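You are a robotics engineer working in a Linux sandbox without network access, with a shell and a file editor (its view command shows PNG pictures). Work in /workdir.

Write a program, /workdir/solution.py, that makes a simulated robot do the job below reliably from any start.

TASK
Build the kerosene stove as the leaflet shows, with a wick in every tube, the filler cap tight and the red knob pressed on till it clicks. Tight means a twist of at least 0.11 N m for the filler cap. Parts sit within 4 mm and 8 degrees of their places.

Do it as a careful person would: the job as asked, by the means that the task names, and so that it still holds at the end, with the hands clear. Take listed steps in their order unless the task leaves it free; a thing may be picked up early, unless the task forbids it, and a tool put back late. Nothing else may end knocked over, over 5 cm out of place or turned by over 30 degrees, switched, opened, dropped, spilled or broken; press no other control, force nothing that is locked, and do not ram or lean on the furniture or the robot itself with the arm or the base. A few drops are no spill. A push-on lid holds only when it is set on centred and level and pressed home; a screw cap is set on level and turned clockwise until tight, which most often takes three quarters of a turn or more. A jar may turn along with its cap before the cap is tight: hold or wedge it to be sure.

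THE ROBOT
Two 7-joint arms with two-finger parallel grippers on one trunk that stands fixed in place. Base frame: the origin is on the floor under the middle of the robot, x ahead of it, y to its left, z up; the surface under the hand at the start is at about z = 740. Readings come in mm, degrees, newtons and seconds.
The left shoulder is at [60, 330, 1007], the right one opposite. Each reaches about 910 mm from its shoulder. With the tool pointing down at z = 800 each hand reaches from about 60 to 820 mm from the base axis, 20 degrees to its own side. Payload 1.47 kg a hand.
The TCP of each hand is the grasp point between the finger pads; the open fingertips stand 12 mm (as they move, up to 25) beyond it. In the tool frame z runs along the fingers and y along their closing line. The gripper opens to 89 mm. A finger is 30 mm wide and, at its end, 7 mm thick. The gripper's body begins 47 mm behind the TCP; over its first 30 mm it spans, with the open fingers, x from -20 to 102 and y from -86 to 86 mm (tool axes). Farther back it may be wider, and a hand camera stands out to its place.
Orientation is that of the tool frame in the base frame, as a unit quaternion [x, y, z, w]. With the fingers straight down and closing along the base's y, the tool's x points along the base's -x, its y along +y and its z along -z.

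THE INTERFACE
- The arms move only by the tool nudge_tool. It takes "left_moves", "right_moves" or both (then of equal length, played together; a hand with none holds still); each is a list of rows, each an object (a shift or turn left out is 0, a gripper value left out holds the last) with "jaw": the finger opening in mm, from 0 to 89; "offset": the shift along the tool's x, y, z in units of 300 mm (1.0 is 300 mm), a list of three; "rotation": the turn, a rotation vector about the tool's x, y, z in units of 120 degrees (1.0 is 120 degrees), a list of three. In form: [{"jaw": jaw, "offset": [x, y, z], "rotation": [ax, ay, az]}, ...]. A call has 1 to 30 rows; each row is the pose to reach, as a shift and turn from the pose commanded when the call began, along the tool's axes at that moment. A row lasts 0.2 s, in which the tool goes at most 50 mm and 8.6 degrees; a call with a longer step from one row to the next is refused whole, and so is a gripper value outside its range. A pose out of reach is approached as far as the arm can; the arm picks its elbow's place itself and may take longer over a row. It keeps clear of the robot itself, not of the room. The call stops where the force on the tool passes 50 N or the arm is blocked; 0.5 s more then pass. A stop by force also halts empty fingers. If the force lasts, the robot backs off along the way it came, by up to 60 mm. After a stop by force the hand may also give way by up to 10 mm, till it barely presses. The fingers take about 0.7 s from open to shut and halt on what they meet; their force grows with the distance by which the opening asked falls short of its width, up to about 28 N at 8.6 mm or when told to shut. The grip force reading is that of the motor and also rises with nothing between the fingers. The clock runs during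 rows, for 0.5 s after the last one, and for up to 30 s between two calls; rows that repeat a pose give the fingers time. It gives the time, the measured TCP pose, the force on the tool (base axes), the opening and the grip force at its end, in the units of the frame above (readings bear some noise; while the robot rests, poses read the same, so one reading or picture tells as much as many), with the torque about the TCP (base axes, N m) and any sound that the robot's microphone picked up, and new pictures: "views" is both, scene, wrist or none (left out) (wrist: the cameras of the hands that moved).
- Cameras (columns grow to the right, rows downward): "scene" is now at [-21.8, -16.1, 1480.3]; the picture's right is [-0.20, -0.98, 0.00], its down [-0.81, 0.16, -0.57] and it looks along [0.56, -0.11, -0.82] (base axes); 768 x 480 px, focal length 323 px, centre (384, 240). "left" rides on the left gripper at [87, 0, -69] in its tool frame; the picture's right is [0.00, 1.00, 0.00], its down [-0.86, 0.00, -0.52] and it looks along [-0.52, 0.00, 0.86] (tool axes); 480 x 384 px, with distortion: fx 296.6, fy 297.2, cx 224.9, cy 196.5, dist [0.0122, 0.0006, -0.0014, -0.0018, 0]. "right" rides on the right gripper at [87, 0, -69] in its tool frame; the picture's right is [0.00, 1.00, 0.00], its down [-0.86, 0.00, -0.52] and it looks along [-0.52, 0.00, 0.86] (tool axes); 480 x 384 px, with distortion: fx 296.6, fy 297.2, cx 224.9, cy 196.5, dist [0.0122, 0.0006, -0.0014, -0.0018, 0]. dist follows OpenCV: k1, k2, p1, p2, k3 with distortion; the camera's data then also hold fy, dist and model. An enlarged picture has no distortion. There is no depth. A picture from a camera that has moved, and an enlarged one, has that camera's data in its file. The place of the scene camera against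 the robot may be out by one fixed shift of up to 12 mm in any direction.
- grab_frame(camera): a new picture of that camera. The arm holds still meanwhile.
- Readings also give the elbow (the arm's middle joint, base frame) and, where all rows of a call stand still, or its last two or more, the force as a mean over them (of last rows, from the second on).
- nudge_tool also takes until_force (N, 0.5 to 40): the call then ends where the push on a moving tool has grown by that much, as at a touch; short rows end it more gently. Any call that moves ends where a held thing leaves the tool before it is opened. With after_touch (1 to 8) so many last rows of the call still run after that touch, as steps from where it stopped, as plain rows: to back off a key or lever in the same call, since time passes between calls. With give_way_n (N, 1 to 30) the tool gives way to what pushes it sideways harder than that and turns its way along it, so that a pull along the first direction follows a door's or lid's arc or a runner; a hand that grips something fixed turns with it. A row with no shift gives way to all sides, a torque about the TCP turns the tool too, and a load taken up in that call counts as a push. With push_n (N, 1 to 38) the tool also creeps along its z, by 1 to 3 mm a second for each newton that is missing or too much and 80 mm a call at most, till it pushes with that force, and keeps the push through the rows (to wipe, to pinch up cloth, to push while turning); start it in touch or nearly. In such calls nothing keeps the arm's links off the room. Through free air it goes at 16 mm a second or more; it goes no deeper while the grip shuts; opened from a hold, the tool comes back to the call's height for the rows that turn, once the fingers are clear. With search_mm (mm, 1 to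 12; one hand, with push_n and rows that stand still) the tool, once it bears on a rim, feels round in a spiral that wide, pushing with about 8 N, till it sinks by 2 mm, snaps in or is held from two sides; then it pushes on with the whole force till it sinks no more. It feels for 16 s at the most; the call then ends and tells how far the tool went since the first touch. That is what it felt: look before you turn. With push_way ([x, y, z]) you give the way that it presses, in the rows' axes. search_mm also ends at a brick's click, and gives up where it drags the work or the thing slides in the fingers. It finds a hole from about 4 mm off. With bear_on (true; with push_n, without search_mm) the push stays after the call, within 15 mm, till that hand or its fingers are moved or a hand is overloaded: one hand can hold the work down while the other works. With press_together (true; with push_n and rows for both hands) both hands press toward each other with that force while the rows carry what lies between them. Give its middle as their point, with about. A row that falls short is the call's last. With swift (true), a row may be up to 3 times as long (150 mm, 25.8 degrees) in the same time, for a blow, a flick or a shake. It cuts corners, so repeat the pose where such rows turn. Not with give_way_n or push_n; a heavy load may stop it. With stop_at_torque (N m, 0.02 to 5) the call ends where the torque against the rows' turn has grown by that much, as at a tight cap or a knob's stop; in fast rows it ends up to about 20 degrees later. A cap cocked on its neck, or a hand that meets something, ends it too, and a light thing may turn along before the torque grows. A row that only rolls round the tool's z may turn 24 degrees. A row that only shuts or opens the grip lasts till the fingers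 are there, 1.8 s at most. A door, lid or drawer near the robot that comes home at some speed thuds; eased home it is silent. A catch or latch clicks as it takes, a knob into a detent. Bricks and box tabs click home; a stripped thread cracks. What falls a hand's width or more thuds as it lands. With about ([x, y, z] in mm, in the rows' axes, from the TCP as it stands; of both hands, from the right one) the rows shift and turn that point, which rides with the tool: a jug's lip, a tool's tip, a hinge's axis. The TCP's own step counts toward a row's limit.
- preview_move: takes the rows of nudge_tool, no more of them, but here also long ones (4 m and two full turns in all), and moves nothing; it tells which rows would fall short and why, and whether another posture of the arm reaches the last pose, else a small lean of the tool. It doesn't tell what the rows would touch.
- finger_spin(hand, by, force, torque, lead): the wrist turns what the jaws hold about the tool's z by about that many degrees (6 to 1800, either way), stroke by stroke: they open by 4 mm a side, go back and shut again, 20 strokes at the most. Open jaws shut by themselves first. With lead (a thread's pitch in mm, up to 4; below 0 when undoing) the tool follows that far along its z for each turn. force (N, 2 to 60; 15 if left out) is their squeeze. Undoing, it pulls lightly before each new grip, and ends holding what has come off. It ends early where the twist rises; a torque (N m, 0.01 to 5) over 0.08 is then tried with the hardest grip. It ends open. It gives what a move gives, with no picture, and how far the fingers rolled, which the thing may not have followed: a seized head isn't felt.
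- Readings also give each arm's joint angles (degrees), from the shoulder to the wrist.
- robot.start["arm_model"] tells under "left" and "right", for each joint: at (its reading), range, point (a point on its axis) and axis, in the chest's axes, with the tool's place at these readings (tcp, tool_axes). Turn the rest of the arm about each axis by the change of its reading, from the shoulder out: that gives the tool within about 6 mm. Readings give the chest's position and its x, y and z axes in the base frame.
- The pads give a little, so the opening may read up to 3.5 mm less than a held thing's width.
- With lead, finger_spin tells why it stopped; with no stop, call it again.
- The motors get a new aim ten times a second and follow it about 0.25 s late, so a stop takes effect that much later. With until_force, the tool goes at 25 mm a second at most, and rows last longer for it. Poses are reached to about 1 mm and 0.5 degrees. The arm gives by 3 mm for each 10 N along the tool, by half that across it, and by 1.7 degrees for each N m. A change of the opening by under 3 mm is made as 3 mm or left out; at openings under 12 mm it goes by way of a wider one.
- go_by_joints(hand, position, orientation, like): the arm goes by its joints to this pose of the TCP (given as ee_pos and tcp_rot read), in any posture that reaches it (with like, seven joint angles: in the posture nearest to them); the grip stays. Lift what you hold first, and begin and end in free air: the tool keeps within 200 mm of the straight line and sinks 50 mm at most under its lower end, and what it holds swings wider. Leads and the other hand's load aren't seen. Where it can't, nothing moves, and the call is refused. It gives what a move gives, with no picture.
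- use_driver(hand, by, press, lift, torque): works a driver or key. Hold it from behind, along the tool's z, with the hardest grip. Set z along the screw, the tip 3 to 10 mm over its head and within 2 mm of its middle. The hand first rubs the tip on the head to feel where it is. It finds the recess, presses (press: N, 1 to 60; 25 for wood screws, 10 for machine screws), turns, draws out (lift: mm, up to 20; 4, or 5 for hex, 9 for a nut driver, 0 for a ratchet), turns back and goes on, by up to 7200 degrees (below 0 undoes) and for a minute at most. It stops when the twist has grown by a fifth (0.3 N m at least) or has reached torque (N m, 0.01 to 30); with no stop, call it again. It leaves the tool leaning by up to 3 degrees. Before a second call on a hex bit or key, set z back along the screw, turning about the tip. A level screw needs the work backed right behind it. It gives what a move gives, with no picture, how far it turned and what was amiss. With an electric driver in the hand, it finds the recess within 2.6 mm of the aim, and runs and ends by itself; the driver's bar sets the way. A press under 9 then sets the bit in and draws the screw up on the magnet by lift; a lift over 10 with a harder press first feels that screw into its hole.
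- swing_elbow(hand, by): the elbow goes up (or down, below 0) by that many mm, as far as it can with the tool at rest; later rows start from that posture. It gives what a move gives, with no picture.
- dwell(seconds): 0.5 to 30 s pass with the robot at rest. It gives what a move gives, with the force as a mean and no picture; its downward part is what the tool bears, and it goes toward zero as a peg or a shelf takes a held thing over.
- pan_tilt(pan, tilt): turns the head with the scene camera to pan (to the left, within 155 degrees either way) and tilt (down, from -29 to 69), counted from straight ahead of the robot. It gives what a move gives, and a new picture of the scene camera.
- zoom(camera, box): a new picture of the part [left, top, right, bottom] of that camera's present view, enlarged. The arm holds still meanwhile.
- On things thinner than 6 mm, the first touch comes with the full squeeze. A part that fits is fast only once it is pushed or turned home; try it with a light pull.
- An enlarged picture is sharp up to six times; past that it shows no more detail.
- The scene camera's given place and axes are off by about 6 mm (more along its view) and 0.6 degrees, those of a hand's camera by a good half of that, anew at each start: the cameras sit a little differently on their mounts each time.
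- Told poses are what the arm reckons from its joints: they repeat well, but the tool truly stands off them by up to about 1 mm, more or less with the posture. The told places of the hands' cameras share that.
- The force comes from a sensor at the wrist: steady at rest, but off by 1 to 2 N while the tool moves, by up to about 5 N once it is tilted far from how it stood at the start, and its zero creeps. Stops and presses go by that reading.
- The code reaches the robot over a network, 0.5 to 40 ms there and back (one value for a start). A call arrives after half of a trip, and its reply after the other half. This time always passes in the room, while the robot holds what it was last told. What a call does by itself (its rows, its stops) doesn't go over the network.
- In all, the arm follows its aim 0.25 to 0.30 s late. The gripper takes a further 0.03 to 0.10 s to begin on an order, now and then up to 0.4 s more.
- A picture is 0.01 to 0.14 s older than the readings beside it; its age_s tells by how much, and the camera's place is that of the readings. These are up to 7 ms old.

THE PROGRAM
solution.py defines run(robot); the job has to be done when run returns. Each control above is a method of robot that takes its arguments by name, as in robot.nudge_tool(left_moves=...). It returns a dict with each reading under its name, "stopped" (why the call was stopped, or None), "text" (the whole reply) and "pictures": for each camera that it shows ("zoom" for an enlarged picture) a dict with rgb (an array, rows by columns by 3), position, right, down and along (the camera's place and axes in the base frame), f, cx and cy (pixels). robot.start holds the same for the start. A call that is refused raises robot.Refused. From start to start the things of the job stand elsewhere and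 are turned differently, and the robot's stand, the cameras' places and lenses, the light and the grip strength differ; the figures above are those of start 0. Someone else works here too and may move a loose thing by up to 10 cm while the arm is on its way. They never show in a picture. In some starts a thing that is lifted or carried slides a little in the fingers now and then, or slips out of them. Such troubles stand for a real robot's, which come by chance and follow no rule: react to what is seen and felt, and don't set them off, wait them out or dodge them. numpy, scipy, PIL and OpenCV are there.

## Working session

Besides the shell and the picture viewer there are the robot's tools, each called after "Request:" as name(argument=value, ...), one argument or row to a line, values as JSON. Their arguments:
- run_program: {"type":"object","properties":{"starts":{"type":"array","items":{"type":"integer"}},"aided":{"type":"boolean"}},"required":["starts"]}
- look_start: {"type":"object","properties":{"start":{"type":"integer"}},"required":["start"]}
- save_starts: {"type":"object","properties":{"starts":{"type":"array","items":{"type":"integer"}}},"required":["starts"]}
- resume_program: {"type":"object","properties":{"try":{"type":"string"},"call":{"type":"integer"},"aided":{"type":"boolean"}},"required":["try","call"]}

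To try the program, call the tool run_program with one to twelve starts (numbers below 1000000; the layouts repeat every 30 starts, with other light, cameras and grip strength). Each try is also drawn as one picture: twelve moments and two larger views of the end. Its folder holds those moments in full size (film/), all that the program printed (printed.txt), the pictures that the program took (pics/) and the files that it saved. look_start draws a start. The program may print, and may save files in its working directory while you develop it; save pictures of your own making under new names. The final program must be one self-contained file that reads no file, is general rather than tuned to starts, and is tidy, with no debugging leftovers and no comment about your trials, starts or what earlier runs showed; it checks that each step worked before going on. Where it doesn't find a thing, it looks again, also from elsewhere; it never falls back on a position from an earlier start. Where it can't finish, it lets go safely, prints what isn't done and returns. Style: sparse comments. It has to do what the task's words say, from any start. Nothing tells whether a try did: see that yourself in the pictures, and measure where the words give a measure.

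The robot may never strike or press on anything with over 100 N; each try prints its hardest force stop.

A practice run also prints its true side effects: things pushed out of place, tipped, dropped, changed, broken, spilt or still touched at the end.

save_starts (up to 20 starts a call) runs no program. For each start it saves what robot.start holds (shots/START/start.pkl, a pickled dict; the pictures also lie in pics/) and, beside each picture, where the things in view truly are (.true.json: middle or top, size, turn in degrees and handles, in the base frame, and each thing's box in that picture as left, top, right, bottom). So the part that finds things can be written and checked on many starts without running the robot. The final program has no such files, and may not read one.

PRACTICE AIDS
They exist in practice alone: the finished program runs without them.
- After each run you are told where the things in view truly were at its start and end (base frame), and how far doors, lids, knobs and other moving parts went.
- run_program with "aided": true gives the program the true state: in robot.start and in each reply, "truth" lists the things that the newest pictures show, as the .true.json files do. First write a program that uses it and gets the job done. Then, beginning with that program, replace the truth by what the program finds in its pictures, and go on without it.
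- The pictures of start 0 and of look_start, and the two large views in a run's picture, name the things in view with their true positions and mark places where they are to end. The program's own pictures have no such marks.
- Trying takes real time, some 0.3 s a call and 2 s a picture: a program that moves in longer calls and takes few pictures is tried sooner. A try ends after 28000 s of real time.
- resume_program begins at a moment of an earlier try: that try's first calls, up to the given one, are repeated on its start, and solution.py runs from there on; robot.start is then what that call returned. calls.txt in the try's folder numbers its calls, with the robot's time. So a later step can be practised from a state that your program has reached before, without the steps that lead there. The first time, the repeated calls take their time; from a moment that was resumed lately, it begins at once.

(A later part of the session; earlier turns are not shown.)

```bash
cd /workdir && for r in 042_start225 042_start219; do echo "#### $r"; ls runs/$r; awk '/==== heat shield go 0/,/==== leg go 0/' runs/$r/log.txt | cut -c1-200 | head -60; done
```

```text
#### 042_start225
calls.txt
dump.pkl
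film
film.png
fit001_refit.jpg
fit004_held.jpg
fit007_seated.jpg
fit008_refit.jpg
fit011_held.jpg
fit014_seated.jpg
fit019_seated.jpg
fit020_refit.jpg
fit023_held.jpg
fit026_seated.jpg
fit027_refit.jpg
fit030_held.jpg
fit033_seated.jpg
fit034_refit.jpg
fit037_held.jpg
fit040_seated.jpg
fit041_refit.jpg
fit044_held.jpg
fit047_seated.jpg
fit048_refit.jpg
fit051_held.jpg
fit054_seated.jpg
fit055_refit.jpg
fit058_held.jpg
fit061_seated.jpg
fit062_refit.jpg
fit065_held.jpg
fit068_seated.jpg
fit069_refit.jpg
fit072_held.jpg
fit075_seated.jpg
fit076_refit.jpg
fit079_held.jpg
fit082_seated.jpg
fit083_refit.jpg
fit086_held.jpg
fit089_seated.jpg
fit090_refit.jpg
fit093_held.jpg
fit096_seated.jpg
fit097_refit.jpg
fit100_held.jpg
fit103_seated.jpg
fit104_refit.jpg
fit107_held.jpg
fit110_held.jpg
fit113_seated.jpg
fit114_refit.jpg
fit117_held.jpg
fit120_held.jpg
fit121_refit.jpg
fit124_held.jpg
fit127_held.jpg
fit130_held.jpg
fit133_seated.jpg
fit134_refit.jpg
fit137_held.jpg
fit140_seated.jpg
fit141_refit.jpg
fit144_held.jpg
fit147_seated.jpg
fit148_refit.jpg
fit151_held.jpg
fit154_seated.jpg
fit155_refit.jpg
fit158_held.jpg
fit161_held.jpg
fit164_held.jpg
fit167_seated.jpg
log.txt
pics
printed.txt
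solution.py
==== heat shield go 0 t 830 cpu 135
plan heat shield cost 20.7 right slant 8 12 wind 94 93 open 20 level 101 stopover False cpu 139
  way left at 1150 2 2 to [ 160.36  583.83 1150.  ]
   preview every row is in reach
    play12 t 839.0 l [159.6, 584.0, 1150.3] y-30 l0 F [-1.0, -0.7, 0.4] Tz -0.02 w 16.8 q [-47, -37, -12, 118, -7, 98, 91] b82 e [-0.8  0.2  0.3] 
  way right at 969 2 2 to [ 584.57 -369.68  904.44]
   preview every row is in reach
   preview every row is in reach
  way right at 969 2 2 to [ 584.57 -369.68  904.44]
   preview every row is in reach
    play23 t 844.3 r [584.3, -369.9, 905.3] y90 l8 F [0.1, -0.3, 0.6] Tz -0.02 w 20.0 q [-25, 17, 27, 106, -17, 61, 99] b59 e [-0.3 -0.2  0.9] 
  fit114 refit q 0.76 [('r', 241, 0.69), ('s', 350, 0.81)] at [ 505.   -361.1   746.57] d [-0.26 -1.28  1.98] rot [-0.  0.  0.] lean 5.3 sd [0.33 0.23 0.17 0.06 0.07]
    play3 t 845.8 r [584.4, -371.1, 907.7] y90 l8 F [0.1, -0.4, 0.3] Tz -0.02 w 20.0 q [-26, 17, 27, 106, -17, 61, 98] b59 e [-0.  -0.3  1.3] 
    play10 t 848.4 r [582.8, -368.1, 871.0] y90 l8 F [0.1, -0.3, 0.2] Tz -0.01 w 20.0 q [-24, 19, 25, 109, -19, 56, 100] b54 e [-0.1 -0.2  0.5] 
    play3 t 850.0 r [582.8, -368.2, 871.2] y90 l8 F [0.2, -0.6, 0.5] Tz 0.02 w 3.5 q [-25, 19, 25, 109, -19, 56, 100] b54 e [-0.1 -0.3  0.7] 
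    play5 t 851.5 r [583.2, -367.4, 916.3] y90 l8 F [-0.1, -0.5, -1.8] Tz -0.01 w 3.5 q [-25, 16, 26, 106, -16, 62, 98] b60 e [0.3 0.5 0.8] 
spin cost 19.1 rise 0.0 spin 230
  way right at 1060 2 2 to [ 442.37  129.85 1060.4 ]
   preview every row is in reach
    play30 t 858.4 r [444.4, 123.9, 1060.7] y143 l12 F [-0.1, -0.1, -1.6] Tz 0.01 w 3.5 q [24, 32, 47, 67, -34, 93, 104] b78 e [ 0.4 -0.   0.3] 
    play3 t 859.5 r [442.3, 130.0, 1060.3] y143 l12 F [-0.1, -0.3, -1.5] Tz 0.0 w 3.5 q [25, 32, 47, 66, -35, 92, 104] b78 e [-0.1  0.2 -0.1] 
  fit115 tank q 0.67 [('r', 228, 0.69)] at [401.95  69.6  740.45] d [-0.06 -0.17  0.45] rot [0. 0. 0.] lean 0.0 sd [0.78 0.81 0.6  0.   0.  ]
  fit116 tank q 0.72 [('s', 385, 0.73)] at [402.18  70.21 740.25] d [0.23 0.61 0.25] rot [-0.   0.  -0.1] lean 0.0 sd [0.99 1.23 0.86 0.   0.  ]
  slides [(0.75, 0.75), (0.74, 0.73), (0.73, 0.73), (0.73, 0.72), (0.51, 0.49), (0.75, 0.75), (0.74, 0.74)]
  fit117 held q 0.75 [('r', 221, 0.68), ('s', 323, 0.8)] at [406.37  73.79 928.01] d [ 4.48  3.6  -4.77] rot [ 1.3 -1.9 -0. ] lean 2.4 sd [0.11 0.14 0.28 0.07 0.06]
    play5 t 862.8 r [442.4, 129.6, 1062.3] y143 l12 F [0.0, -0.1, -1.4] Tz 0.0 w 3.5 q [27, 35, 46, 61, -35, 97, 103] b79 e [ 0.3  0.5 -0.3] 
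  fit118 tank q 0.65 [('r', 224, 0.67)] at [401.71  69.56 740.21] d [-0.24 -0.03  0.21] rot [-0. -0.  0.] lean 0.0 sd [0.77 0.81 0.59 0.   0.  ]
  fit119 tank q 0.73 [('s', 385, 0.74)] at [402.09  70.21 740.24] d [0.39 0.64 0.24] rot [-0.   0.  -0.2] lean 0.0 sd [0.99 1.23 0.86 0.   0.  ]
  slides [(0.74, 0.74), (0.73, 0.73), (0.72, 0.72), (0.69, 0.69), (0.48, 0.46), (0.74, 0.73), (0.74, 0.73)]
  fit120 held q 0.74 [('r', 221, 0.65), ('s', 322, 0.8)] at [401.9   69.96 933.06] d [-0.44 -0.07  0.36] rot [-0.   0.2 -0. ] lean 0.1 sd [0.11 0.14 0.25 0.06 0.06]
    play5 t 866.2 r [442.4, 129.6, 1062.4] y143 l12 F [0.0, -0.2, -1.5] Tz -0.01 w 3.5 q [27, 35, 46, 61, -35, 97, 103] b79 e [0.5 0.4 0.1] 
spin cost inf rise 0 spin 0
TROUBLE the heat shield cannot be set down as it is held 
==== heat shield go 1 t 866 cpu 144
    play3 t 867.7 l [159.7, 583.9, 1150.3] y-30 l0 F [-1.2, -0.7, 0.7] Tz -0.02 w 29.6 q [-47, -38, -12, 118, -7, 98, 91] b82 e [-0.7  0.1  0.3] 
  way right at 1150 2 2 to [ 330. -370. 1150.]
   preview every row is in reach
    play30 t 874.3 r [329.6, -369.3, 1151.2] y90 l0 F [0.2, 0.0, -1.6] Tz 0.0 w 3.5 q [-21, -37, 8, 118, 4, 98, 75] b82 e [-0.4  0.7  1.2] 
  way left at 1150 2 2 to [ 330.  370. 1150.]
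   preview every row is in reach
    play12 t 877.4 l [329.0, 369.6, 1149.0] y-90 l0 F [-1.3, -0.8, 0.8] Tz -0.02 w 29.6 q [-23, -37, 9, 118, 5, 98, 74] b82 e [-1.  -0.4 -1. ] 
spin cost inf rise 0 spin 0
TROUBLE the heat shield cannot be set down as it is held 
==== heat shield go 2 t 877 cpu 144
  way right at 1150 2 2 to [ 544.14 -216.75  923.33]
   preview every row is in reach
  way right at 1150 2 2 to [ 544.14 -216.75  923.33]
   preview every row is in reach
    play27 t 884.1 r [544.3, -217.1, 924.2] y90 l12 F [-0.1, -0.2, -1.4] Tz -0.01 w 3.5 q [-14, 13, 34, 109, -19, 66, 118] b63 e [ 0.2 -0.3  0.9] 
    play10 t 886.7 r [544.4, -216.8, 884.3] y90 l12 F [0.0, -0.2, -1.6] Tz -0.01 w 3.5 q [-13, 17, 33, 111, -22, 61, 121] b57 e [ 0.3 -0.   1. ] 
    play17 t 888.5 r [544.6, -216.6, 877.3] y90 l12 F [-0.4, -0.3, -1.6] Tz 0.0 w 3.5 q [-12, 17, 32, 112, -22, 60, 121] b56 e [ 0.5  0.2 24. ] ["stopped in row 7 (right hand): the force on the tool c
    play3 t 889.9 r [544.1, -216.6, 877.2] y90 l12 F [-0.1, -0.1, 0.4] Tz -0.01 w 11.9 q [-12, 17, 32, 112, -22, 60, 121] b56 e [-0.5  0.  -0.1] 
    play7 t 891.9 r [544.2, -217.0, 910.9] y90 l12 F [0.0, -0.3, 0.5] Tz -0.01 w 11.9 q [-13, 14, 33, 110, -20, 65, 119] b61 e [-0.4 -0.5 -0.3] 
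    play3 t 893.2 r [544.2, -217.0, 910.9] y90 l12 F [0.0, -0.4, 0.3] Tz -0.01 w 29.9 q [-13, 14, 33, 110, -20, 65, 119] b61 e [-0.4 -0.5 -0.3] 
  way right at 1150 2 2 to [ 330. -370. 1150.]
   preview every row is in reach
    play18 t 897.5 r [329.3, -370.0, 1149.8] y90 l0 F [-0.1, -0.4, -0.2] Tz 0.0 w 29.9 q [-22, -37, 8, 118, 5, 98, 74] b82 e [-0.7  0.  -0.2] 
  way right at 1150 2 2 to [ 412.84 -148.41 1105.01]
   preview every row is in reach
    play23 t 903.7 r [391.8, -205.1, 1150.4] y-103 l0 F [-0.2, -0.3, 0.4] Tz 0.01 w 29.9 q [21, -21, 0, 107, 0, 93, -55] b86 e [-0.1 -0.7  0.4] 
#### 042_start219
calls.txt
dump.pkl
film
film.png
fit001_refit.jpg
fit002_refit.jpg
fit005_held.jpg
fit008_seated.jpg
fit009_refit.jpg
fit012_held.jpg
fit015_seated.jpg
fit020_seated.jpg
fit021_refit.jpg
fit024_held.jpg
fit027_seated.jpg
fit028_refit.jpg
fit031_held.jpg
fit034_seated.jpg
fit035_refit.jpg
fit038_held.jpg
fit041_seated.jpg
fit042_refit.jpg
fit043_refit.jpg
fit046_held.jpg
fit049_seated.jpg
fit050_refit.jpg
fit053_held.jpg
fit056_seated.jpg
fit057_refit.jpg
fit060_held.jpg
fit063_seated.jpg
fit064_refit.jpg
fit067_held.jpg
fit070_seated.jpg
fit071_refit.jpg
fit074_held.jpg
fit077_seated.jpg
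fit078_refit.jpg
fit081_held.jpg
fit084_seated.jpg
fit085_refit.jpg
fit088_held.jpg
fit091_seated.jpg
fit092_refit.jpg
fit095_held.jpg
fit098_seated.jpg
fit099_refit.jpg
fit102_held.jpg
fit105_seated.jpg
fit106_refit.jpg
fit109_held.jpg
fit112_held.jpg
fit115_held.jpg
fit118_seated.jpg
fit119_refit.jpg
fit122_held.jpg
fit125_held.jpg
fit126_refit.jpg
fit129_held.jpg
fit132_held.jpg
fit135_held.jpg
fit138_seated.jpg
fit139_refit.jpg
fit140_tank.jpg
fit142_held.jpg
fit145_seated.jpg
fit146_refit.jpg
fit149_held.jpg
fit152_held.jpg
fit155_seated.jpg
fit156_refit.jpg
fit159_held.jpg
fit162_seated.jpg
fit163_refit.jpg
fit166_held.jpg
fit169_held.jpg
fit172_held.jpg
fit175_held.jpg
fit178_seated.jpg
log.txt
pics
printed.txt
solution.py
==== heat shield go 0 t 1180 cpu 174
plan heat shield cost 23.7 right slant 22 22 wind 210 208 open 20 level 101 stopover False cpu 175
  way right at 953 2 2 to [ 716.24 -331.12  912.41]
   preview every row is in reach
   preview every row is in reach
  way right at 953 2 2 to [ 716.24 -331.12  912.41]
   preview every row is in reach
    play16 t 1185.8 r [715.5, -331.5, 912.8] y-150 l22 F [-0.4, -0.6, -0.7] Tz 0.01 w 20.0 q [-17, 27, 16, 97, 7, 37, -38] b36 e [-0.7 -0.4  0.4] 
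  fit119 refit q 0.82 [('r', 227, 0.85), ('s', 258, 0.79)] at [ 755.14 -388.86  749.02] d [-2.81  1.73  1.35] rot [-0.  0. -0.] lean 0.1 sd [0.26 0.28 0.11 0.06 0.06]
    play3 t 1187.4 r [712.9, -329.5, 913.5] y-150 l22 F [-0.4, -0.4, -0.4] Tz 0.0 w 20.0 q [-17, 26, 16, 98, 7, 37, -38] b36 e [-0.7 -0.2 -0.3] 
    play10 t 1190.0 r [712.8, -329.7, 878.0] y-150 l22 F [0.0, -0.3, -0.9] Tz 0.01 w 20.0 q [-16, 29, 16, 100, 7, 32, -39] b32 e [-0.8 -0.4  0.2] 
    play3 t 1191.3 r [712.7, -329.6, 877.9] y-150 l22 F [-0.5, 0.0, -0.2] Tz 0.0 w 3.6 q [-16, 29, 16, 100, 7, 33, -39] b32 e [-0.9 -0.3  0.1] 
    play5 t 1192.9 r [712.9, -329.3, 923.3] y-150 l22 F [-0.4, -0.7, -2.8] Tz 0.02 w 3.6 q [-16, 26, 16, 97, 7, 39, -37] b38 e [-0.7  0.   0.5] 
spin cost 19.8 rise 0.0 spin 210
  way right at 1062 2 2 to [ 654.31   41.79 1061.77]
   preview every row is in reach
    play28 t 1199.2 r [654.2, 41.7, 1061.3] y-121 l22 F [-0.1, -0.5, -2.5] Tz 0.0 w 4.0 q [12, 33, 25, 65, -4, 63, -26] b62 e [-0.1 -0.1 -0.5] 
  fit120 tank q 0.59 [('r', 241, 0.59)] at [720.14  10.66 739.56] d [ 0.39  0.18 -0.44] rot [ 0.   0.  -0.1] lean 0.0 sd [0.89 0.87 0.44 0.   0.  ]
  fit121 tank q 0.70 [('s', 381, 0.71)] at [721.89  10.81 740.18] d [1.75 0.15 0.18] rot [-0.  0. -0.] lean 0.0 sd [0.96 1.34 1.05 0.   0.  ]
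  slides [(0.83, 0.83), (0.84, 0.83), (0.84, 0.83), (0.58, 0.54), (0.49, 0.43), (0.83, 0.83), (0.83, 0.83)]
  fit122 held q 0.84 [('r', 192, 0.85), ('s', 236, 0.82)] at [715.3   13.26 930.34] d [-4.63  3.16 -2.39] rot [0.9 1.5 0. ] lean 1.6 sd [0.13 0.15 0.24 0.07 0.06]
    play5 t 1202.3 r [656.0, 40.7, 1061.3] y-121 l22 F [0.0, -0.8, -2.8] Tz 0.02 w 4.0 q [13, 33, 25, 66, -5, 62, -25] b61 e [-0.  -0.3 -0.8] 
  fit123 tank q 0.66 [('r', 245, 0.68)] at [720.15  10.51 739.78] d [ 0.01 -0.15 -0.22] rot [0. 0. 0.] lean 0.0 sd [0.88 0.87 0.44 0.   0.  ]
  fit124 tank q 0.70 [('s', 380, 0.71)] at [721.78  10.77 740.23] d [1.63 0.26 0.23] rot [-0.   0.  -0.1] lean 0.0 sd [0.96 1.34 1.05 0.   0.  ]
  slides [(0.84, 0.84), (0.84, 0.84), (0.84, 0.84), (0.59, 0.56), (0.55, 0.48), (0.84, 0.84), (0.84, 0.84)]
  fit125 held q 0.84 [('r', 195, 0.85), ('s', 226, 0.84)] at [720.3    9.82 932.51] d [ 0.05 -0.04  0.1 ] rot [ 0.1 -0.   0. ] lean 0.2 sd [0.13 0.15 0.24 0.07 0.06]
    play5 t 1205.4 r [656.1, 40.7, 1061.3] y-121 l22 F [0.1, -0.8, -2.8] Tz 0.02 w 4.0 q [13, 33, 25, 66, -5, 62, -25] b61 e [ 0.1 -0.3 -0.7] 
spin cost inf rise 0 spin 0
TROUBLE the heat shield cannot be set down as it is held 
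==== heat shield go 1 t 1205 cpu 178
    play3 t 1206.8 l [330.0, 370.2, 1150.4] y-90 l0 F [0.0, 0.0, 0.8] Tz 0.0 w 29.6 q [-9, -36, 0, 118, 0, 97, 81] b82 e [-0.1  0.4  0.1] 
  way right at 1150 2 2 to [ 330. -370. 1150.]
   preview every row is in reach
    play30 t 1213.5 r [329.0, -369.5, 1149.9] y90 l0 F [-0.2, -0.9, -2.7] Tz -0.01 w 4.0 q [-18, -37, 5, 118, 3, 98, 77] b82 e [-1.   0.5 -0.1] 
    play2 t 1214.5 r [329.3, -369.0, 1149.9] y90 l0 F [-0.1, -0.8, -2.7] Tz 0.0 w 4.0 q [-17, -37, 5, 118, 3, 97, 77] b82 e [-0.7  1.  -0.1] 
spin cost inf rise 0 spin 0
TROUBLE the heat shield cannot be set down as it is held 
==== heat shield go 2 t 1214 cpu 179
  way right at 1150 2 2 to [600.27 -51.62 913.99]
   preview every row is in reach
  way right at 1150 2 2 to [600.27 -51.62 913.99]
   preview every row is in reach
    play30 t 1221.9 r [600.5, -51.7, 913.2] y100 l22 F [0.3, -0.3, -3.0] Tz -0.01 w 4.0 q [11, 45, 38, 68, -43, 90, 130] b69 e [ 0.2 -0.1 -0.8] 
    play1 t 1222.7 r [600.5, -51.4, 913.4] y100 l22 F [0.0, -0.5, -3.0] Tz 0.01 w 4.0 q [11, 45, 38, 68, -43, 90, 130] b69 e [ 0.2  0.2 -0.6] 
    play10 t 1225.3 r [600.5, -51.6, 873.9] y100 l22 F [0.0, -0.6, -2.5] Tz 0.0 w 4.0 q [11, 46, 37, 72, -43, 85, 132] b67 e [ 0.2  0.  -0.1] 
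    play17 t 1227.0 r [600.6, -51.7, 869.0] y100 l22 F [-0.2, -0.6, -2.6] Tz 0.02 w 3.6 q [11, 47, 36, 72, -43, 85, 132] b66 e [ 0.3 -0.1 25. ] ["stopped in row 6 (right hand): the force on the tool c
    play3 t 1228.4 r [599.8, -51.7, 869.1] y100 l22 F [-0.3, -0.4, -0.5] Tz 0.02 w 12.0 q [11, 46, 36, 72, -43, 85, 132] b66 e [-0.8  0.   0.1] 
    play7 t 1230.4 r [600.0, -51.6, 905.1] y100 l22 F [0.0, -1.0, -0.4] Tz 0.01 w 12.0 q [12, 44, 36, 69, -42, 89, 130] b69 e [-0.7 -0.   0.3] 
    play3 t 1231.8 r [600.0, -51.6, 905.0] y100 l22 F [0.0, -1.0, -0.4] Tz 0.01 w 30.0 q [12, 44, 36, 69, -42, 89, 130] b69 e [-0.7 -0.   0.2] 
  way right at 1150 2 2 to [ 330. -370. 1150.]
   preview every row is in reach
    play20 t 1236.4 r [328.4, -370.0, 1148.5] y90 l0 F [-0.4, -0.4, -0.7] Tz 0.0 w 30.0 q [-20, -37, 7, 119, 4, 97, 75] b82 e [-1.6  0.  -1.5] 
   settle [0.  1.6 1.5] [ 0.16 -0.16 -0.  ]
    play3 t 1237.6 r [329.9, -371.0, 1150.1] y90 l0 F [-0.2, -0.5, -0.7] Tz 0.0 w 30.0 q [-20, -37, 6, 118, 4, 97, 75] b82 e [-0.1 -1.   0.1] 
  way right at 1150 2 2 to [ 457.26  -15.22 1095.73]
   preview every row is in reach
    play22 t 1243.5 r [416.4, -131.1, 1150.7] y-106 l0 F [-0.1, -0.3, -0.5] Tz 0.0 w 30.0 q [20, -11, 7, 98, 1, 93, -46] b87 e [ 0.6 -0.2  0.7] 
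    play16 t 1247.3 r [457.6, -15.6, 1095.8] y-36 l0 F [0.2, -0.7, -0.7] Tz 0.0 w 30.0 q [26, 6, 12, 88, -1, 85, -104] b86 e [ 0.3 -0.4  0.1] 
  way right at 1117 2 2 to [ 564.52  -48.02 1117.16]
   preview every row is in reach
```

```bash
cd /workdir && cat src/30_things.py | sed -n 1,260p
```

```text
# ---------------------------------------------------------------- the parts

# Paints: ranges of redness, yellowness and lightness.
GREEN = (-3, -0.18), (-1, 1), (-3, 1)
RED = (0.55, 4), (-1, 0.5), (-1.2, 2)
BRASS = (0.02, 0.5), (0.48, 4), (-1.1, 2)
BROWN = (0.34, 0.8), (0.1, 1.2), (-2.2, -0.3)
WOOD = (0.16, 0.42), (0.12, 0.5), (-0.9, 1)
PALE = (-0.05, 0.19), (-0.15, 0.15), (-0.7, 1)
GREY = (-0.08, 0.18), (-0.2, 0.17), (-1.4, -0.25)
DARK = (-0.14, 0.4), (-0.5, 0.5), (-4, -0.42)
NEUTRAL = (-0.1, 0.19), (-0.2, 0.17), (-1.6, 1)
BARE = (-0.08, 0.08), (-0.12, 0.12), (-0.8, 0.4)

STEEP = 46, -46, 53, -53, 60, -60, 75, -75, 90, -90


@dataclass(frozen=True)
class Grip:
    """The fingers close on the axis, or on a wall at the offset, and reach from top down to level."""
    width: float
    level: float
    top: float
    offset: float = 0.0
    cost: float = 0.0
    tilts = 0, 12, -12, 22, -22, 31, -31, 39, -39, 46, -46

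    def pose(self, tilt, side=1):
        """The tool in the part's frame, with the pads centred on the gripped stretch."""
        bite, slope = self.top - self.level, np.tan(np.radians(abs(tilt))) + 1e-9
        across = max(min(31 * np.cos(np.radians(tilt)), bite / slope) - bite * slope, 0) / 2
        way = 1 if tilt >= 0 else -1
        return (shift(way * across, side * self.offset, self.level) @ tool_down(0, tilt)
                @ shift(way * 15.5, 0, -fingertip(self.width)))


@dataclass(frozen=True)
class FlankGrip:
    """For a lying part: the leading corner of the pads stands at level and only so far beyond the axis."""
    width: float
    level: float
    beyond: float
    cost: float = 20.0
    tilts: tuple = (31, -31, 39, -39) + STEEP
    offset = 0.0

    def pose(self, tilt, side=1):
        way = np.sign(tilt)
        return (shift(-way * self.beyond, 0, self.level) @ tool_down(0, tilt)
                @ shift(-way * 15.5, 0, -fingertip(self.width)))


class EndGrip(FlankGrip):
    """For a rod that lies against something: a corner of each pad covers one of its ends."""

    def pose(self, tilt, side=1):
        corner = shift(tilt * (15.5 - self.beyond), 0, self.beyond - fingertip(self.width))
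        return shift(z=self.level) @ turn(x=90) @ tool_down(0) @ corner


@dataclass(eq=False)
class Kind:
    """A sort of part. Its marks (paint, weight, radius, heights) are rings of colour around its axis.
    Above its seat it is lined up at the hovers, meets its guide at entry and may be let go below guided.
    The telltale shows at one end only; a reversible part has two like ends."""
    name: str
    shape: Shape
    paint: tuple
    marks: tuple
    grips: tuple = ()
    hovers: tuple = ()
    entry: float = 0.0
    guided: float = 0.0
    count: int = 1
    holder: Shape = None
    telltale: Shape = None
    reversible: bool = False
    tipping: float = 0.0
    period: int = 0

    def radius(self):
        return max(np.hypot(x, y) + r for x, y, r, *_ in self.shape.tubes)

    def height(self):
        return max(row[5] for row in self.shape.tubes)

    @property
    def span(self):
        return max(self.radius, self.height / 2)

    @property
    def flip(self):
        return shift(z=self.height) @ turn(y=180)

    @property
    def may_lie(self):
        return self.reversible or self.telltale is not None

    @property
    def slender(self):
        return bool(self.radius < 10)

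    @property
    def tumbles(self):
        """So small that it may be found any way up."""
        return bool(self.span < 20)

    def rest(self, tip=0, angle=0):
        """The pose on a floor at the origin, tipped over toward that angle."""
        pose = turn(z=angle) @ turn(y=tip) @ shift(z=-self.height / 2)
        return shift(z=-self.shape.lowest(pose)) @ pose


STOVE = Kind('tank', TANK, GREEN, ((GREEN, 1, 88, (50,)), (GREEN, -0.5, 45, (66,)), (GREEN, -0.3, 130, (45,))),
             period=360)
KINDS = {kind.name: kind for kind in (
    Kind('heat shield', SHIELD, GREEN, ((GREEN, 1, 70, (40, 70, 100)), (GREEN, -0.5, 95, (70,))),
         (Grip(3.7, 101, 115, 72.3),), (138, 45), 8, 4, reversible=True, tipping=4),
    Kind('pot ring', RING, DARK, ((DARK, 1, 85, (7,)), (DARK, -0.6, 42, (7,)), (DARK, -0.4, 122, (7,))),
         (Grip(4.6, 4.5, 15, 67.5),), (55, 28), 13, 4, tipping=1, period=120),
    Kind('outer sleeve', OUTER, DARK, ((DARK, 1, 54, (25, 55, 85)), (DARK, -0.8, 80, (30, 80))),
         (Grip(4.5, 82, 100, 56.7),), (130, 72), 8, 4, reversible=True, tipping=5),
    Kind('inner sleeve', INNER, DARK, ((DARK, 1, 26, (20, 45, 75)), (DARK, -0.8, 50, (20, 70))),
         (Grip(63, 60, 85), Grip(7, 68, 85, 29, 25), FlankGrip(63, 72, 10)), (70,), 8, 4, reversible=True, tipping=9),
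    Kind('flame spreader', SPREADER, GREY, ((GREY, 1, 24, (14,)), (GREY, -0.8, 47, (12,))),
         (Grip(17.7, 14, 26),), (23,), 8, 4, tipping=5),
    Kind('leg', LEG, NEUTRAL, ((BROWN, 0.5, 9, (15, 28)), (GREY, 0.5, 0, (65, 90, 115))),
         (Grip(14, 103, 125), FlankGrip(14, 85, 4.5), FlankGrip(14, 112, 4.5, 28)), (45,), 30, 16,
         count=3, holder=LEG_HOLDER, telltale=LEG_PIN),
    Kind('wick', WICK, NEUTRAL, ((BROWN, 0.6, 9, (10, 18)), (PALE, 0.4, 0, (40, 52))),
         (Grip(10, 36, 53), FlankGrip(10, 45, 2.5), FlankGrip(10, 35, 2.5, 25), EndGrip(52, 26, 2.5, 40, (1, -1)),
          FlankGrip(10, 14, 2.5, 30, STEEP[4:]), FlankGrip(10, 7, 2.5, 45, STEEP[4:])),
         (45,), 30, 21, count=10, holder=WICK_HOLDER, reversible=True),
    Kind('red knob', KNOB, RED, ((RED, 1, 6, (12,)), (RED, -0.5, 24, (12,))),
         (Grip(27, 4, 21), Grip(27, 11, 21, cost=10), FlankGrip(27, 18, 10), FlankGrip(27, 25, 10, 25, STEEP),
          FlankGrip(27, 25, 6, 35, STEEP[4:])),
         (26,), 11, 4, telltale=KNOB_HOLE, tipping=14),
    Kind('filler cap', CAP, BRASS, ((BRASS, 1, 8, (9,)), (BRASS, -0.8, 26, (9,))),
         (Grip(30, 3, 16), Grip(30, 8, 16, cost=15), FlankGrip(30, 18, 12),
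          FlankGrip(30, 22, 7, 35, STEEP[4:])),
         (19,), 4, 2.5, telltale=CAP_HOLE, tipping=14))}


@dataclass(eq=False)
class Thing:
    shape: Shape
    pose: np.ndarray

    @property
    def cloud(self):
        return carry(self.pose, self.shape.cloud)

    def hides(self, points, eye):
        back = inverse(self.pose)
        return self.shape.hides(carry(back, points), carry(back, eye))

    def distance(self, points):
        return self.shape.distance(carry(inverse(self.pose), points))


class Leaflet(Thing):
    def distance(self, points):
        x, y, z = carry(inverse(self.pose), points).T
        return np.max([0.5 * z - 0.87 * x - 6, np.abs(y) - 212, x - 300], 0)


class Part(Thing):
    """A stray part does not stand as it was laid out. A fitted one has a seat in the tank's frame."""

    def __init__(self, kind, pose, in_holder=False, stray=False):
        super().__init__(kind.shape, pose)
        self.kind, self.in_holder, self.stray = kind, in_holder, stray
        self.examined, self.seat = False, None

    @property
    def axes(self):
        return self.pose @ shift(z=self.kind.height / 2)

    @property
    def middle(self):
        return self.axes[:3, 3]

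    @property
    def tipping(self):
        """How far its lean is in doubt."""
        return 0.5 if self.in_holder else max(self.kind.tipping, 3 if self.examined else 9 * self.stray)

    def clashes(self, things):
        """Tells whether it takes up the room of one of the things."""
        kind, cloud = self.kind, self.cloud
        hull = Thing(tube(kind.radius, 0, kind.height), self.pose)
        things = [thing for thing in things if norm(thing.pose[:2, 3] - self.middle[:2]) < 300]
        peers = [thing for thing in things if isinstance(thing, Part) and abs(thing.kind.radius - kind.radius) < 6]
        return (any(np.mean(thing.distance(cloud) < -1) > 0.15 for thing in things)
                or any(hull.distance([peer.middle])[0] < 3 for peer in peers))

    def flat(self):
        """The nearest pose in which it rests flat on the table, a board or the tank."""
        hinge, angle = np.cross(UP, self.pose[:3, 2]), lean(self.pose)
        hinge *= (90 * round(angle / 90) - angle) / (norm(hinge) + 1e-9)
        pose = shift(*self.middle) @ turn(*hinge) @ shift(*-self.middle) @ self.pose
        lowest = self.shape.lowest(pose)
        return shift(z=min(TABLE - lowest, BOARD - lowest, SHELF - lowest, key=abs)) @ pose


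# ---------------------------------------------------------------- finding things

class Area:
    """A rectangle of the table as a grid, and the views that show it."""

    def __init__(self, views, low, high, step=2.0):
        self.views, self.step = views, step
        self.xy = np.stack(np.meshgrid(*(np.arange(a, b, step) for a, b in zip(low, high)), indexing='ij'), -1)

    def flatten(self, view, image, z):
        """A view's map as it lies on the level plane at that height."""
        corner = np.array([[0, self.step, self.xy[0, 0, 0]], [self.step, 0, self.xy[0, 0, 1]], [0, 0, z], [0, 0, 1]])
        lens = np.array([[view.f, 0, view.centre[0]], [0, view.f, view.centre[1]], [0, 0, 1]])
        return cv2.warpPerspective(image, lens @ inverse(view.pose)[:3] @ corner, self.xy.shape[1::-1],
                                   flags=cv2.INTER_LINEAR | cv2.WARP_INVERSE_MAP)

    def paint(self, paint, z):
        """The share of the views in which each point at that height shows the paint."""
        total = np.zeros(self.xy.shape, np.float32)
        for view in self.views:
            total += self.flatten(view, view.painted(paint), z)
        return total[..., 0] / (total[..., 1] + 75)

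    def novelty(self, z):
        """Lower where the views show no change."""
        changes = [self.flatten(view, view.changed, z) for view in self.views if view.before]
        return 0.35 + 0.65 * np.max(changes, 0) if changes else np.ones(self.xy.shape[:2], np.float32)

    def grains(self, heights, known):
        """The edges on which the views agree at each height, apart from those of the known things."""
        totals = np.zeros((len(heights),) + self.xy.shape[:2] + (3,), np.float32)
        for view in self.views:
            scale = view.scale(np.r_[self.xy.mean((0, 1)), TABLE])
            weight, unknown = np.float32(min(scale, 1.5) ** 2 / 255), view.unexplained(known, min(scale, 3))
            for total, z in zip(totals, heights):
                free = weight * cv2.erode(self.flatten(view, view.free, z), None)[..., None]
                grain = grain_of(self.flatten(view, view.blurred(0.8), z), 1.0)
                total[..., :2] += free * grain * (self.flatten(view, unknown, z) > 128)[..., None]
                total[..., 2:] += free
        return totals[..., :2] / (totals[..., 2:] + 0.5)

    def gather(self, image, points, values=1.0):
        """At each place, the mean of a map at these offsets from it, times the values."""
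        reach = int(np.abs(points).max() / self.step) + 4
        cells = np.arange(-reach, reach + 1) * self.step
        along_x, along_y = (np.maximum(1 - np.abs(cells - points[:, i, None]) / self.step, 0) for i in (0, 1))
        return cv2.filter2D(image, -1, np.float32((along_x.T * values) @ along_y / len(points)))

    def likeness(self, marks):
        score = 0
        for paint, weight, radius, heights in marks:
            found = sum(self.paint(paint, TABLE + 5 + z) for z in heights) / len(heights)
```

```bash
cd /workdir && cat src/50_bench.py
```

```text
# ---------------------------------------------------------------- the workplace

MIDDLE = np.array([520.0, 0.0, TABLE])


class Obstacles:
    def __init__(self, things, boards):
        self.points = np.vstack([np.zeros((0, 3))] + [thing.cloud for thing in things])
        self.boards = boards

    def gap(self, arm, pose, width, floor=TABLE):
        """Room around the hand and the forearm, up to 25. The ground is known well and counts as farther."""
        middle, half = hand_boxes(round(width))
        lowest = (carry(pose, middle)[:, 2] - half @ np.abs(pose[2, :3])).min()
        ground = min(lowest - floor, hand_distance(pose, width, self.boards) if lowest < BOARD + 8 else 8.5)
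        if ground < 0:
            return 3 * (ground - 1)
        points = self.points[np.abs(self.points[:, :2] - pose[:2, 3]).max(1) < 550]
        gap = min(3 * (ground - 1), hand_distance(pose, width, points))
        wrist = arm.wrist(pose)
        forearm = arm.shoulder + np.outer([1, 0.87, 0.74], wrist)
        points = points[points[:, 2] > forearm[:, 2].min() - LINK_RADIUS - 25]
        return min(gap, norm(points[:, None] - forearm).min(initial=100) - LINK_RADIUS)

    def rooms(self, kind, pose):
        """How far a part stands, seen from above, from the things and from the boards that rise beside it."""
        axis, floor = carry(pose, np.outer(np.linspace(0, kind.height, 7), UP)), kind.shape.lowest(pose)
        return [norm(points[points[:, 2] > floor + 4, None, :2] - axis[:, :2]).min(0, initial=200) - kind.radius
                for points in (self.points, self.boards)]

    def carrying_gap(self, arm, pose, width):
        gap = self.gap(arm, pose, width)
        if arm.load:
            kind, held = arm.load.kind, pose @ arm.hold
            local = carry(inverse(held), self.points)
            near = (norm(local[:, :2]) < kind.radius + 25) & (local[:, 2] > -25) & (local[:, 2] < kind.height + 25)
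            gap = min(gap, kind.shape.distance(local[near]).min(initial=25), kind.shape.lowest(held) - BOARD)
        return gap


class Bench:
    """The table as the cameras have shown it, and the ways over it."""

    def __init__(self, robot):
        self.robot = robot
        self.arms = [Arm(robot, 'left'), Arm(robot, 'right')]
        self.cameras = {name: Camera(name, robot.start['pictures'][name], arm)
                        for name, arm in zip(('left', 'right', 'scene'), self.arms + [None])}
        self.tank = None
        self.fixtures, self.loose, self.fitted, self.first_views = [], [], [], []
        self.boards, self.ground, self.bounds = np.zeros((0, 3)), np.zeros((0, 4)), np.zeros((1, 3))
        self.detours = itertools.cycle([(0, 300, 0), (130, 250, 40), (-60, 400, -35)])

    def parts(self):
        for part in self.fitted:
            part.pose = self.tank.pose @ part.seat
        return [self.tank] * (self.tank is not None) + self.fitted + self.loose

    def things(self, *without):
        """All that stands on the table."""
        return [thing for thing in self.parts() + self.fixtures if thing not in without]

    def obstacles(self, *without):
        return Obstacles(self.things(*without), self.boards)

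    def around(self, point, *without):
        """What may hide something at that point."""
        for arm in self.arms:
            if arm.load:
                arm.load.pose = arm.pose @ arm.hold
        things = self.things() + [arm.load for arm in self.arms if arm.load]
        return [thing for thing in things if thing not in without and norm(thing.pose[:2, 3] - point[:2]) < 260]

    def missing(self, kind):
        known = self.loose + self.fitted + [arm.load for arm in self.arms if arm.load]
        return kind.count - sum(part.kind is kind for part in known)

    def outside(self, points):
        """How far points lie beyond the stretch of table on which the work was laid out."""
        return (points[..., :2] @ self.bounds[:, :2].T + self.bounds[:, 2]).max(-1)

    def on_bare_table(self, point):
        bare = self.ground[(self.ground[:, 2] == TABLE) & (self.ground[:, 3] > 15)]
        return norm(bare[:, :2] - point[:2]).min(initial=100) < 10

    def clearings(self, part):
        """Some free and flat spots amid the work, to set a part down on; the handiest first."""
        size = part.kind.span if lean(part.pose) > 45 else part.kind.radius
        spots = self.ground[(self.ground[:, 3] > min(size + 15, 60)) & (self.outside(self.ground) < 20)]
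        room = cKDTree(self.obstacles(part).points[:, :2]).query(spots[:, :2])[0]
        worth = np.minimum(room, 120) + np.minimum(spots[:, 3], 60) - 0.25 * norm(spots[:, :2] - (430, 0))
        chosen = []
        for i in np.argsort(-worth):
            if room[i] > size + 20 and all(norm(spots[i, :3] - spot) > 100 for spot in chosen):
                chosen.append(spots[i, :3])
        return chosen[:4]

    # -- ways

    def way(self, arm, goal, jaw=None):
        """Up, across and down, as low as leaves room; None if there is no such way or the arm cannot follow it."""
        obstacles, start, width = self.obstacles(), arm.aim, max(arm.width, jaw or 0)
        ends = [(pose[:3, 3], obstacles.carrying_gap(arm, pose, width)) for pose in (start, goal)]
        ends = [(end, min(gap - 1, 0.7 * gap)) for end, gap in ends]

        def clear(a, b):
            steps = int(norm(a[:3, 3] - b[:3, 3]) / 20 + norm(turn_of(inverse(a) @ b)) / 10) + 2
            return all(obstacles.carrying_gap(arm, pose, width)
                       > min([18] + [gap + 0.1 * norm(pose[:2, 3] - end[:2]) for end, gap in ends])
                       for pose in arm.between(a, b, np.linspace(0, 1, steps)))

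        def exits(pose, height, sideways):
            """The free ways from a pose up to that height."""
            def raised(low, back=0):
                return arm.within_reach(shift(*polar(-back, arm.bearing(low[:3, 3])), height - low[2, 3]) @ low)

            ways = [[pose, raised(pose)]] + [[pose, raised(pose), raised(pose, 80)]] * sideways
            asides = [shift(*polar(110, angle)) @ pose for angle in range(0, 360, 45) if sideways]
            ways += [[pose, aside, raised(aside)] for aside in asides if arm.slack(aside) > 5]
            return [way for way in ways if all(clear(a, b) for a, b in zip(way, way[1:]))]

        for sideways, height in itertools.product((False, True), np.arange(max(start[2, 3], goal[2, 3]), 1250, 20)):
            for up, down in itertools.product(exits(start, height, sideways), exits(goal, height, sideways)):
                if clear(up[-1], down[-1]):
                    log(f'  way {arm.name} at {height:.0f} {len(up)} {len(down)} to', goal[:3, 3])  #DEV
                    way = up + down[::-1]
                    way = [b for a, b in zip(way, way[1:]) if not np.allclose(a, b, atol=0.001)] or [goal]
                    return way if arm.can_follow(*way) else None
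        return None

    def travel(self, arm, goal, jaw=None):
        self.make_room(arm, goal)
        way = self.way(arm, goal, jaw)
        if not way and arm.twisted:
            self.unwind(arm)
            way = self.way(arm, goal, jaw)
        if not way:
            raise Trouble(f'there is no free way for the {arm.name} hand')
        arm.move(*way, jaw=jaw, speed=25 if arm.load else 45)
        arm.raise_elbow()

    def unwind(self, arm):
        """Takes an arm home by its joints, from as high as it can rise."""
        for height in range(1170, 960, -50):
            way = self.way(arm, arm.within_reach(shift(z=max(0, height - arm.aim[2, 3])) @ arm.aim))
            if way:
                arm.move(*way, speed=25)
                return arm.untwist()
        raise Trouble(f'the {arm.name} arm is stuck')

    def other(self, arm):
        return self.arms[arm.side > 0]

    def park(self, arm):
        other = self.other(arm)
        if not arm.at(arm.home):
            if other.crosses(other.aim) and not arm.crosses(arm.aim):
                self.park(other)
            try:
                self.travel(arm, arm.home)
            except Trouble:
                return self.unwind(arm)
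        if np.abs(arm.read('joint angles') - arm.HOME_JOINTS).max() > 30:
            with contextlib.suppress(self.robot.Refused):
                arm.untwist()

    def make_room(self, arm, *goals):
        other = self.other(arm)
        if any(map(arm.crosses, goals)) and not other.at(other.wide):
            self.park(other)
            self.travel(other, other.wide)

    def ready(self, arm, *goals):
        """Gives this arm a good posture, and room to go to those poses."""
        other = self.other(arm)
        if not other.at(other.wide):
            self.park(other)
        if arm.twisted:
            self.park(arm)
        self.make_room(arm, *goals)

    def hover_to_see(self, arm, point, distance, winding):
        """Brings the hand's camera over a point, with the wrist rolled about so far; tells whether it could."""
        options = []
        for wind, tilt, aside, more in itertools.product(range(25, 340, 10), range(-10, 50, 10), (10, 18, 26, 34),
                                                         (0, 60)):
            axes = tool_down(arm.bearing(point) + wind * arm.side, tilt)
            eye = point - (distance + more) * (axes @ turn(y=-aside))[:3, 2]
            pose = shift(*eye - carry(axes, self.cameras[arm.name].mount[:3, 3])) @ axes
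            if pose[2, 3] > 1040 and arm.slack(pose) > 10:
                options.append((abs(wind - winding) + 0.7 * abs(tilt) + 0.5 * abs(aside - 26) + 0.2 * more, pose))
        obstacles = self.obstacles()
        for _, pose in sorted(options, key=lambda option: option[0]):
            if obstacles.carrying_gap(arm, pose, arm.width) > 20:
                self.ready(arm)
                with contextlib.suppress(Trouble):
                    self.travel(arm, pose)
                    return True
                break
        return False

    # -- looking

    def look(self, name, point=None, radius=0):
        """A list with one new view of the point, or of all that the camera sees; empty if it is out of sight."""
        camera = self.cameras[name]
        box = [0, 0, *camera.size.tolist()] if point is None else camera.box(point, radius)
        if box is None:
            return []
        picture = self.robot.zoom(camera=name, box=box)['pictures']['zoom']
        view = View(picture, camera, [(arm.pose, arm.width) for arm in self.arms],
                    np.vstack([arm.links() for arm in self.arms]))
        note_view(view, picture)  #DEV
        return [view]

    def look_over_table(self):
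        for arm in self.arms:
            self.park(arm)
        views = [view for x in (380, 660) for y in (-340, 0, 340) for view in self.look('scene', [x, y, 780], 190)]
        for view, before in zip(views, self.first_views):
            view.before = before
        return views

    def look_round(self, point, radius):
        """Close views of a point from all sides."""
        arm, views = self.arms[int(point[1] < 0)], []
        for winding in (70, 180, 290):
            if self.hover_to_see(arm, point, 410, winding):
                views += self.look(arm.name, point, radius)
        self.park(arm)
        return views + self.look('scene', point, radius)

    def fly_over(self, middle):
        """The hands' views of the table and closer ones of its middle, each time from other places."""
        ahead, aside, roll = next(self.detours)
        middle, views, close = middle + 70 * UP, [], []
        for arm in self.arms:
            views += self.look(arm.name)
            board = middle + [ahead, aside * arm.side, -50]
            for point, distance, winding in ((board, 450, 230), (middle, 370, 290), (middle, 370, 180),
                                             (middle, 370, 70), (board, 450, 80)):
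                if self.hover_to_see(arm, point, distance, winding + roll):
                    views += self.look(arm.name)
                    close += self.look(arm.name, point, 125) if point is middle else []
            self.park(arm)
        return views, close

    def stove(self):
        """The tank with those fitted parts that show clear edges, and those parts."""
        shape = TANK
        parts = [part for part in self.fitted if part.kind.name in ('red knob', 'filler cap', 'heat shield')]
        for part in parts:
            shape += part.shape.moved(*part.seat[:3, 3])
        if any(part.kind.name == 'outer sleeve' for part in self.fitted):
            shape += tube(57, 71, 160)
        return shape, parts

    def find_tank(self, views):
        shape, parts = self.stove()
        if self.tank:
            pose = self.tank.pose
            fit = Fit(shape, pose, pose, [3, 3, 0, 0, 0, 1.5], nearest_views(views, self.tank.middle, 2),
                      [part for part in self.fitted if part not in parts])
            if fit.search().refine().quality() > 0.45:
                self.tank.pose = fit.pose
                return
        guesses = standing_guesses(replace(STOVE, shape=shape), Area(views, (200, -550), (950, 550), 3), [])
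        found = detect(1, guesses, views, [])
        if not found:
            raise Trouble('the tank is not to be seen')
        self.tank = Part(STOVE, shift(*found[0].pose[:2, 3], TABLE) @ turn(z=heading(found[0].pose)))

    def calibrate(self, close, scene):
        """Takes the cameras' mounting errors from the tank, which all of them see."""
        pose = self.tank.pose
        singles = [Fit(TANK, pose, pose, [9, 9, 0, 0, 0, 1], [view]).search(8) for view in close]
        singles = [single for single in singles if single.quality() > 0.4]
        if len({single.views[0].camera for single in singles}) < 2 or len(singles) < 4:
            raise Trouble('the hands do not see the tank')
        pose = pose @ motion(np.mean([single.change for single in singles], 0))
        fit = Fit(TANK, pose, pose @ shift(z=80), [6, 6, 0, 0, 0, 1], [single.views[0] for single in singles])
        for view, single in zip(fit.views, singles):
            found, meant = (carry(p, 80 * UP) for p in (single.pose, pose))
            fit.slips[view] = (view.project(found) - view.project(meant)) / view.scale(meant)
        fit.refine((4, 4, 3, 2, 1.5), True)
        axes, camera = fit.pose @ shift(z=80), self.cameras['scene']
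        seen = Fit(TANK, fit.pose, axes, [15, 15, 0, 0, 0, 1], scene).search(8)
        camera.error = inverse(camera.mount) @ fit.pose @ inverse(seen.pose) @ camera.mount @ camera.error
        seen = Fit(TANK, fit.pose, axes, [0] * 6, scene).refine((4, 3, 2, 1.5, 1.5), True)
        log('calibrated', fit.pose[:3, 3], heading(fit.pose), fit.quality(), seen.quality(), [c.error[:3, 3] for c in self.cameras.values()])  #DEV
        if min(fit.quality(), seen.quality()) < 0.45:
            raise Trouble('the cameras do not agree on the tank')
        self.tank.pose = fit.pose

    def get_bearings(self):
        """The first look at the table."""
        self.tank, self.fixtures, self.loose = None, [], []
        for camera in self.cameras.values():
            camera.error = np.eye(4)
        scene, whole = self.look_over_table(), self.look('scene')
        balance(self.cameras['scene'], whole, MIDDLE)
        try:
            self.find_tank(scene)
        except Trouble:
            views = self.fly_over(MIDDLE)[0]
            for arm in self.arms:
                balance(self.cameras[arm.name], views, MIDDLE)
            self.find_tank(scene + views)
        self.fixtures = find_leaflet(whole + scene, self.tank.pose[:3, 3])
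        views, close = self.fly_over(self.tank.pose[:3, 3])
        self.calibrate(close, scene)
        for camera in self.cameras.values():
            balance(camera, scene + views, self.tank.pose[:3, 3])
        self.map_ground(scene + views)
        self.find_parts(scene + views, wary=False)
        if any(self.missing(kind) for kind in KINDS.values()):
            self.survey(KINDS.values())
        self.first_views = scene
        self.bounds = ConvexHull(np.vstack([self.tank.cloud] + [part.middle for part in self.loose])[:, :2]).equations

    def survey(self, needed, spot=None):
        """Looks for the parts anew, first near a spot, then all over while a needed one is missing."""
        for round_ in range(3):
            views = self.look_over_table()
            self.find_tank(views)
            if spot is not None and not round_:
                views += self.look_round(spot, 150)
            else:
                wide, close = self.fly_over(self.tank.pose[:3, 3])
                self.map_ground(views + wide)
                views += wide + close
            self.find_parts(views, wary=True)
            if not any(self.missing(kind) for kind in needed):
                return

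    def table(self, views):
        x, y = self.tank.pose[:2, 3]
        return Area(views, (x - 330, y - 680), (x + 420, y + 680))

    def map_ground(self, views):
        """Notes where the boards lie, and for the bare places how far the next thing or edge is."""
        area, ground = self.table(views), []
        for paint, z in ((BARE, TABLE), (WOOD, BOARD)):
            mask = cv2.morphologyEx(np.uint8(area.paint(paint, z) > 0.45), cv2.MORPH_OPEN, np.ones((3, 3)))
            margin = area.step * cv2.distanceTransform(np.pad(mask, 1), cv2.DIST_L2, 3)[1:-1, 1:-1]
            ground.append(np.dstack([area.xy, 0 * margin + z, margin])[::5, ::5].reshape(-1, 4))
        spots = area.xy[::2, ::2][cv2.dilate(mask, None, iterations=2)[::2, ::2] > 0]
        self.boards, self.ground = np.c_[spots, np.full(len(spots), BOARD)], np.vstack(ground)

    def still_there(self, part, views):
        others = self.around(part.middle, part)
        views = nearest_views(views, part.middle, 3, others)
        fit = Fit(part.shape, part.pose, part.axes, [2, 2, 1.5, 1, 1, 0], views, others)
        return fit.search(4).refine().quality() > 0.28 or fit.seen < 25

    def guesses(self, kind, table, strays):
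        if not strays:
            return list(itertools.islice(standing_guesses(kind, table, self.parts()), 60))
        stove = Area(table.views, self.tank.pose[:2, 3] - 130, self.tank.pose[:2, 3] + 130)
        guesses = (stray_guesses(kind, table, TABLE + 9 * np.arange(4), self.things())
                   + stray_guesses(kind, stove, TABLE + 9 * np.arange(4, 20), self.things()))
        return sorted(guesses, key=lambda guess: -guess[0])

    def find_parts(self, views, wary):
        """Keeps the loose parts that are still there and adds the missing ones. Those in doubt get a closer look."""
        self.loose = [part for part in self.loose if self.still_there(part, views)]
        note_bench(self, views)  #DEV
        table = self.table(views)
        for strays, kind in itertools.product((False, True), KINDS.values()):
            guesses = self.guesses(kind, table, strays) if self.missing(kind) else []
            for _ in range(3):
                others = [thing for thing in self.things() if thing.shape is not kind.holder]
                found = detect(self.missing(kind), guesses, views, others)
                for part in found:
                    guesses = [guess for guess in guesses if not guess[1].clashes([part])]
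                    if part.in_holder:
                        self.note_holder(part)
                    if part.in_holder or not (wary or strays or kind.tumbles) or self.confirm(part):
                        self.loose.append(part)
                        if not part.in_holder: log('  ', part.kind.name, part.middle, 'lean %.1f' % lean(part.pose), 'axis', part.pose[:3, 2])  #DEV
                if not found or not self.missing(kind):
                    break

    def note_holder(self, part):
        self.fixtures = [thing for thing in self.fixtures if norm(thing.pose[:2, 3] - part.pose[:2, 3]) > 15]
        self.fixtures.append(Thing(part.kind.holder, part.pose))

    def confirm(self, part):
        views = self.look_round(part.middle, 25 + part.kind.span)
        dump('close', dict(kind=part.kind.name, pose=part.pose, stray=part.stray, views=[(v.number, v.pose, v.play) for v in views], others=[(name_of(o.shape), o.pose) for o in self.things()]))  #DEV
        quality = recognise(part, views, self.things())
        if quality > 0.45:
            part.pose, part.examined = close_fit(part, views, self.around(part.middle, part)).pose, True
        log(f'   examined {part.kind.name} q {quality:.2f}', part.middle)  #DEV
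        return quality > 0.45

    def refit(self, part, arm):
        """Measures a loose part from close by; by the hand's camera alone if the arm is in the other's way."""
        radius = 25 + part.kind.span
        close, far = self.look(arm.name, part.middle, radius), self.look('scene', part.middle, radius + 20)
        for views, least in (close + far, 0.35), (close, 0.45):
            fit = close_fit(part, views, self.around(part.middle, part))
            note_fit('refit', fit, part.pose)  #DEV
            if fit.quality() > least:
                part.pose = fit.pose
                return
        raise Trouble(f'the {part.kind.name} is not where it was')

    def sight(self, arm, point, radius):
        """Follows the tank, and gives new views of the point that agree with it."""
        views, (shape, parts), followed = [], self.stove(), False
        for view in self.look(arm.name, point, radius) + self.look('scene', point, radius + 20):
            others = self.around(point, self.tank, *parts)
            fit = Fit(shape, self.tank.pose, shift(*point), [2, 2, 1.5, 0, 0, 0.6], [view], others)
            sure = fit.search(4).refine().quality() > 0.4 and fit.seen > 60
            note_fit('tank', fit, self.tank.pose)  #DEV
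            if sure and view.camera.arm:
                self.tank.pose = shift(z=TABLE - fit.pose[2, 3]) @ fit.pose
            if sure:
                view.told, view.play = self.tank.pose @ inverse(fit.pose) @ view.told, 0.0005
            if sure or view.camera.arm:
                views.append(view)
            followed |= sure
        if not followed:
            raise Trouble('the tank is not where it was')
        return views
```

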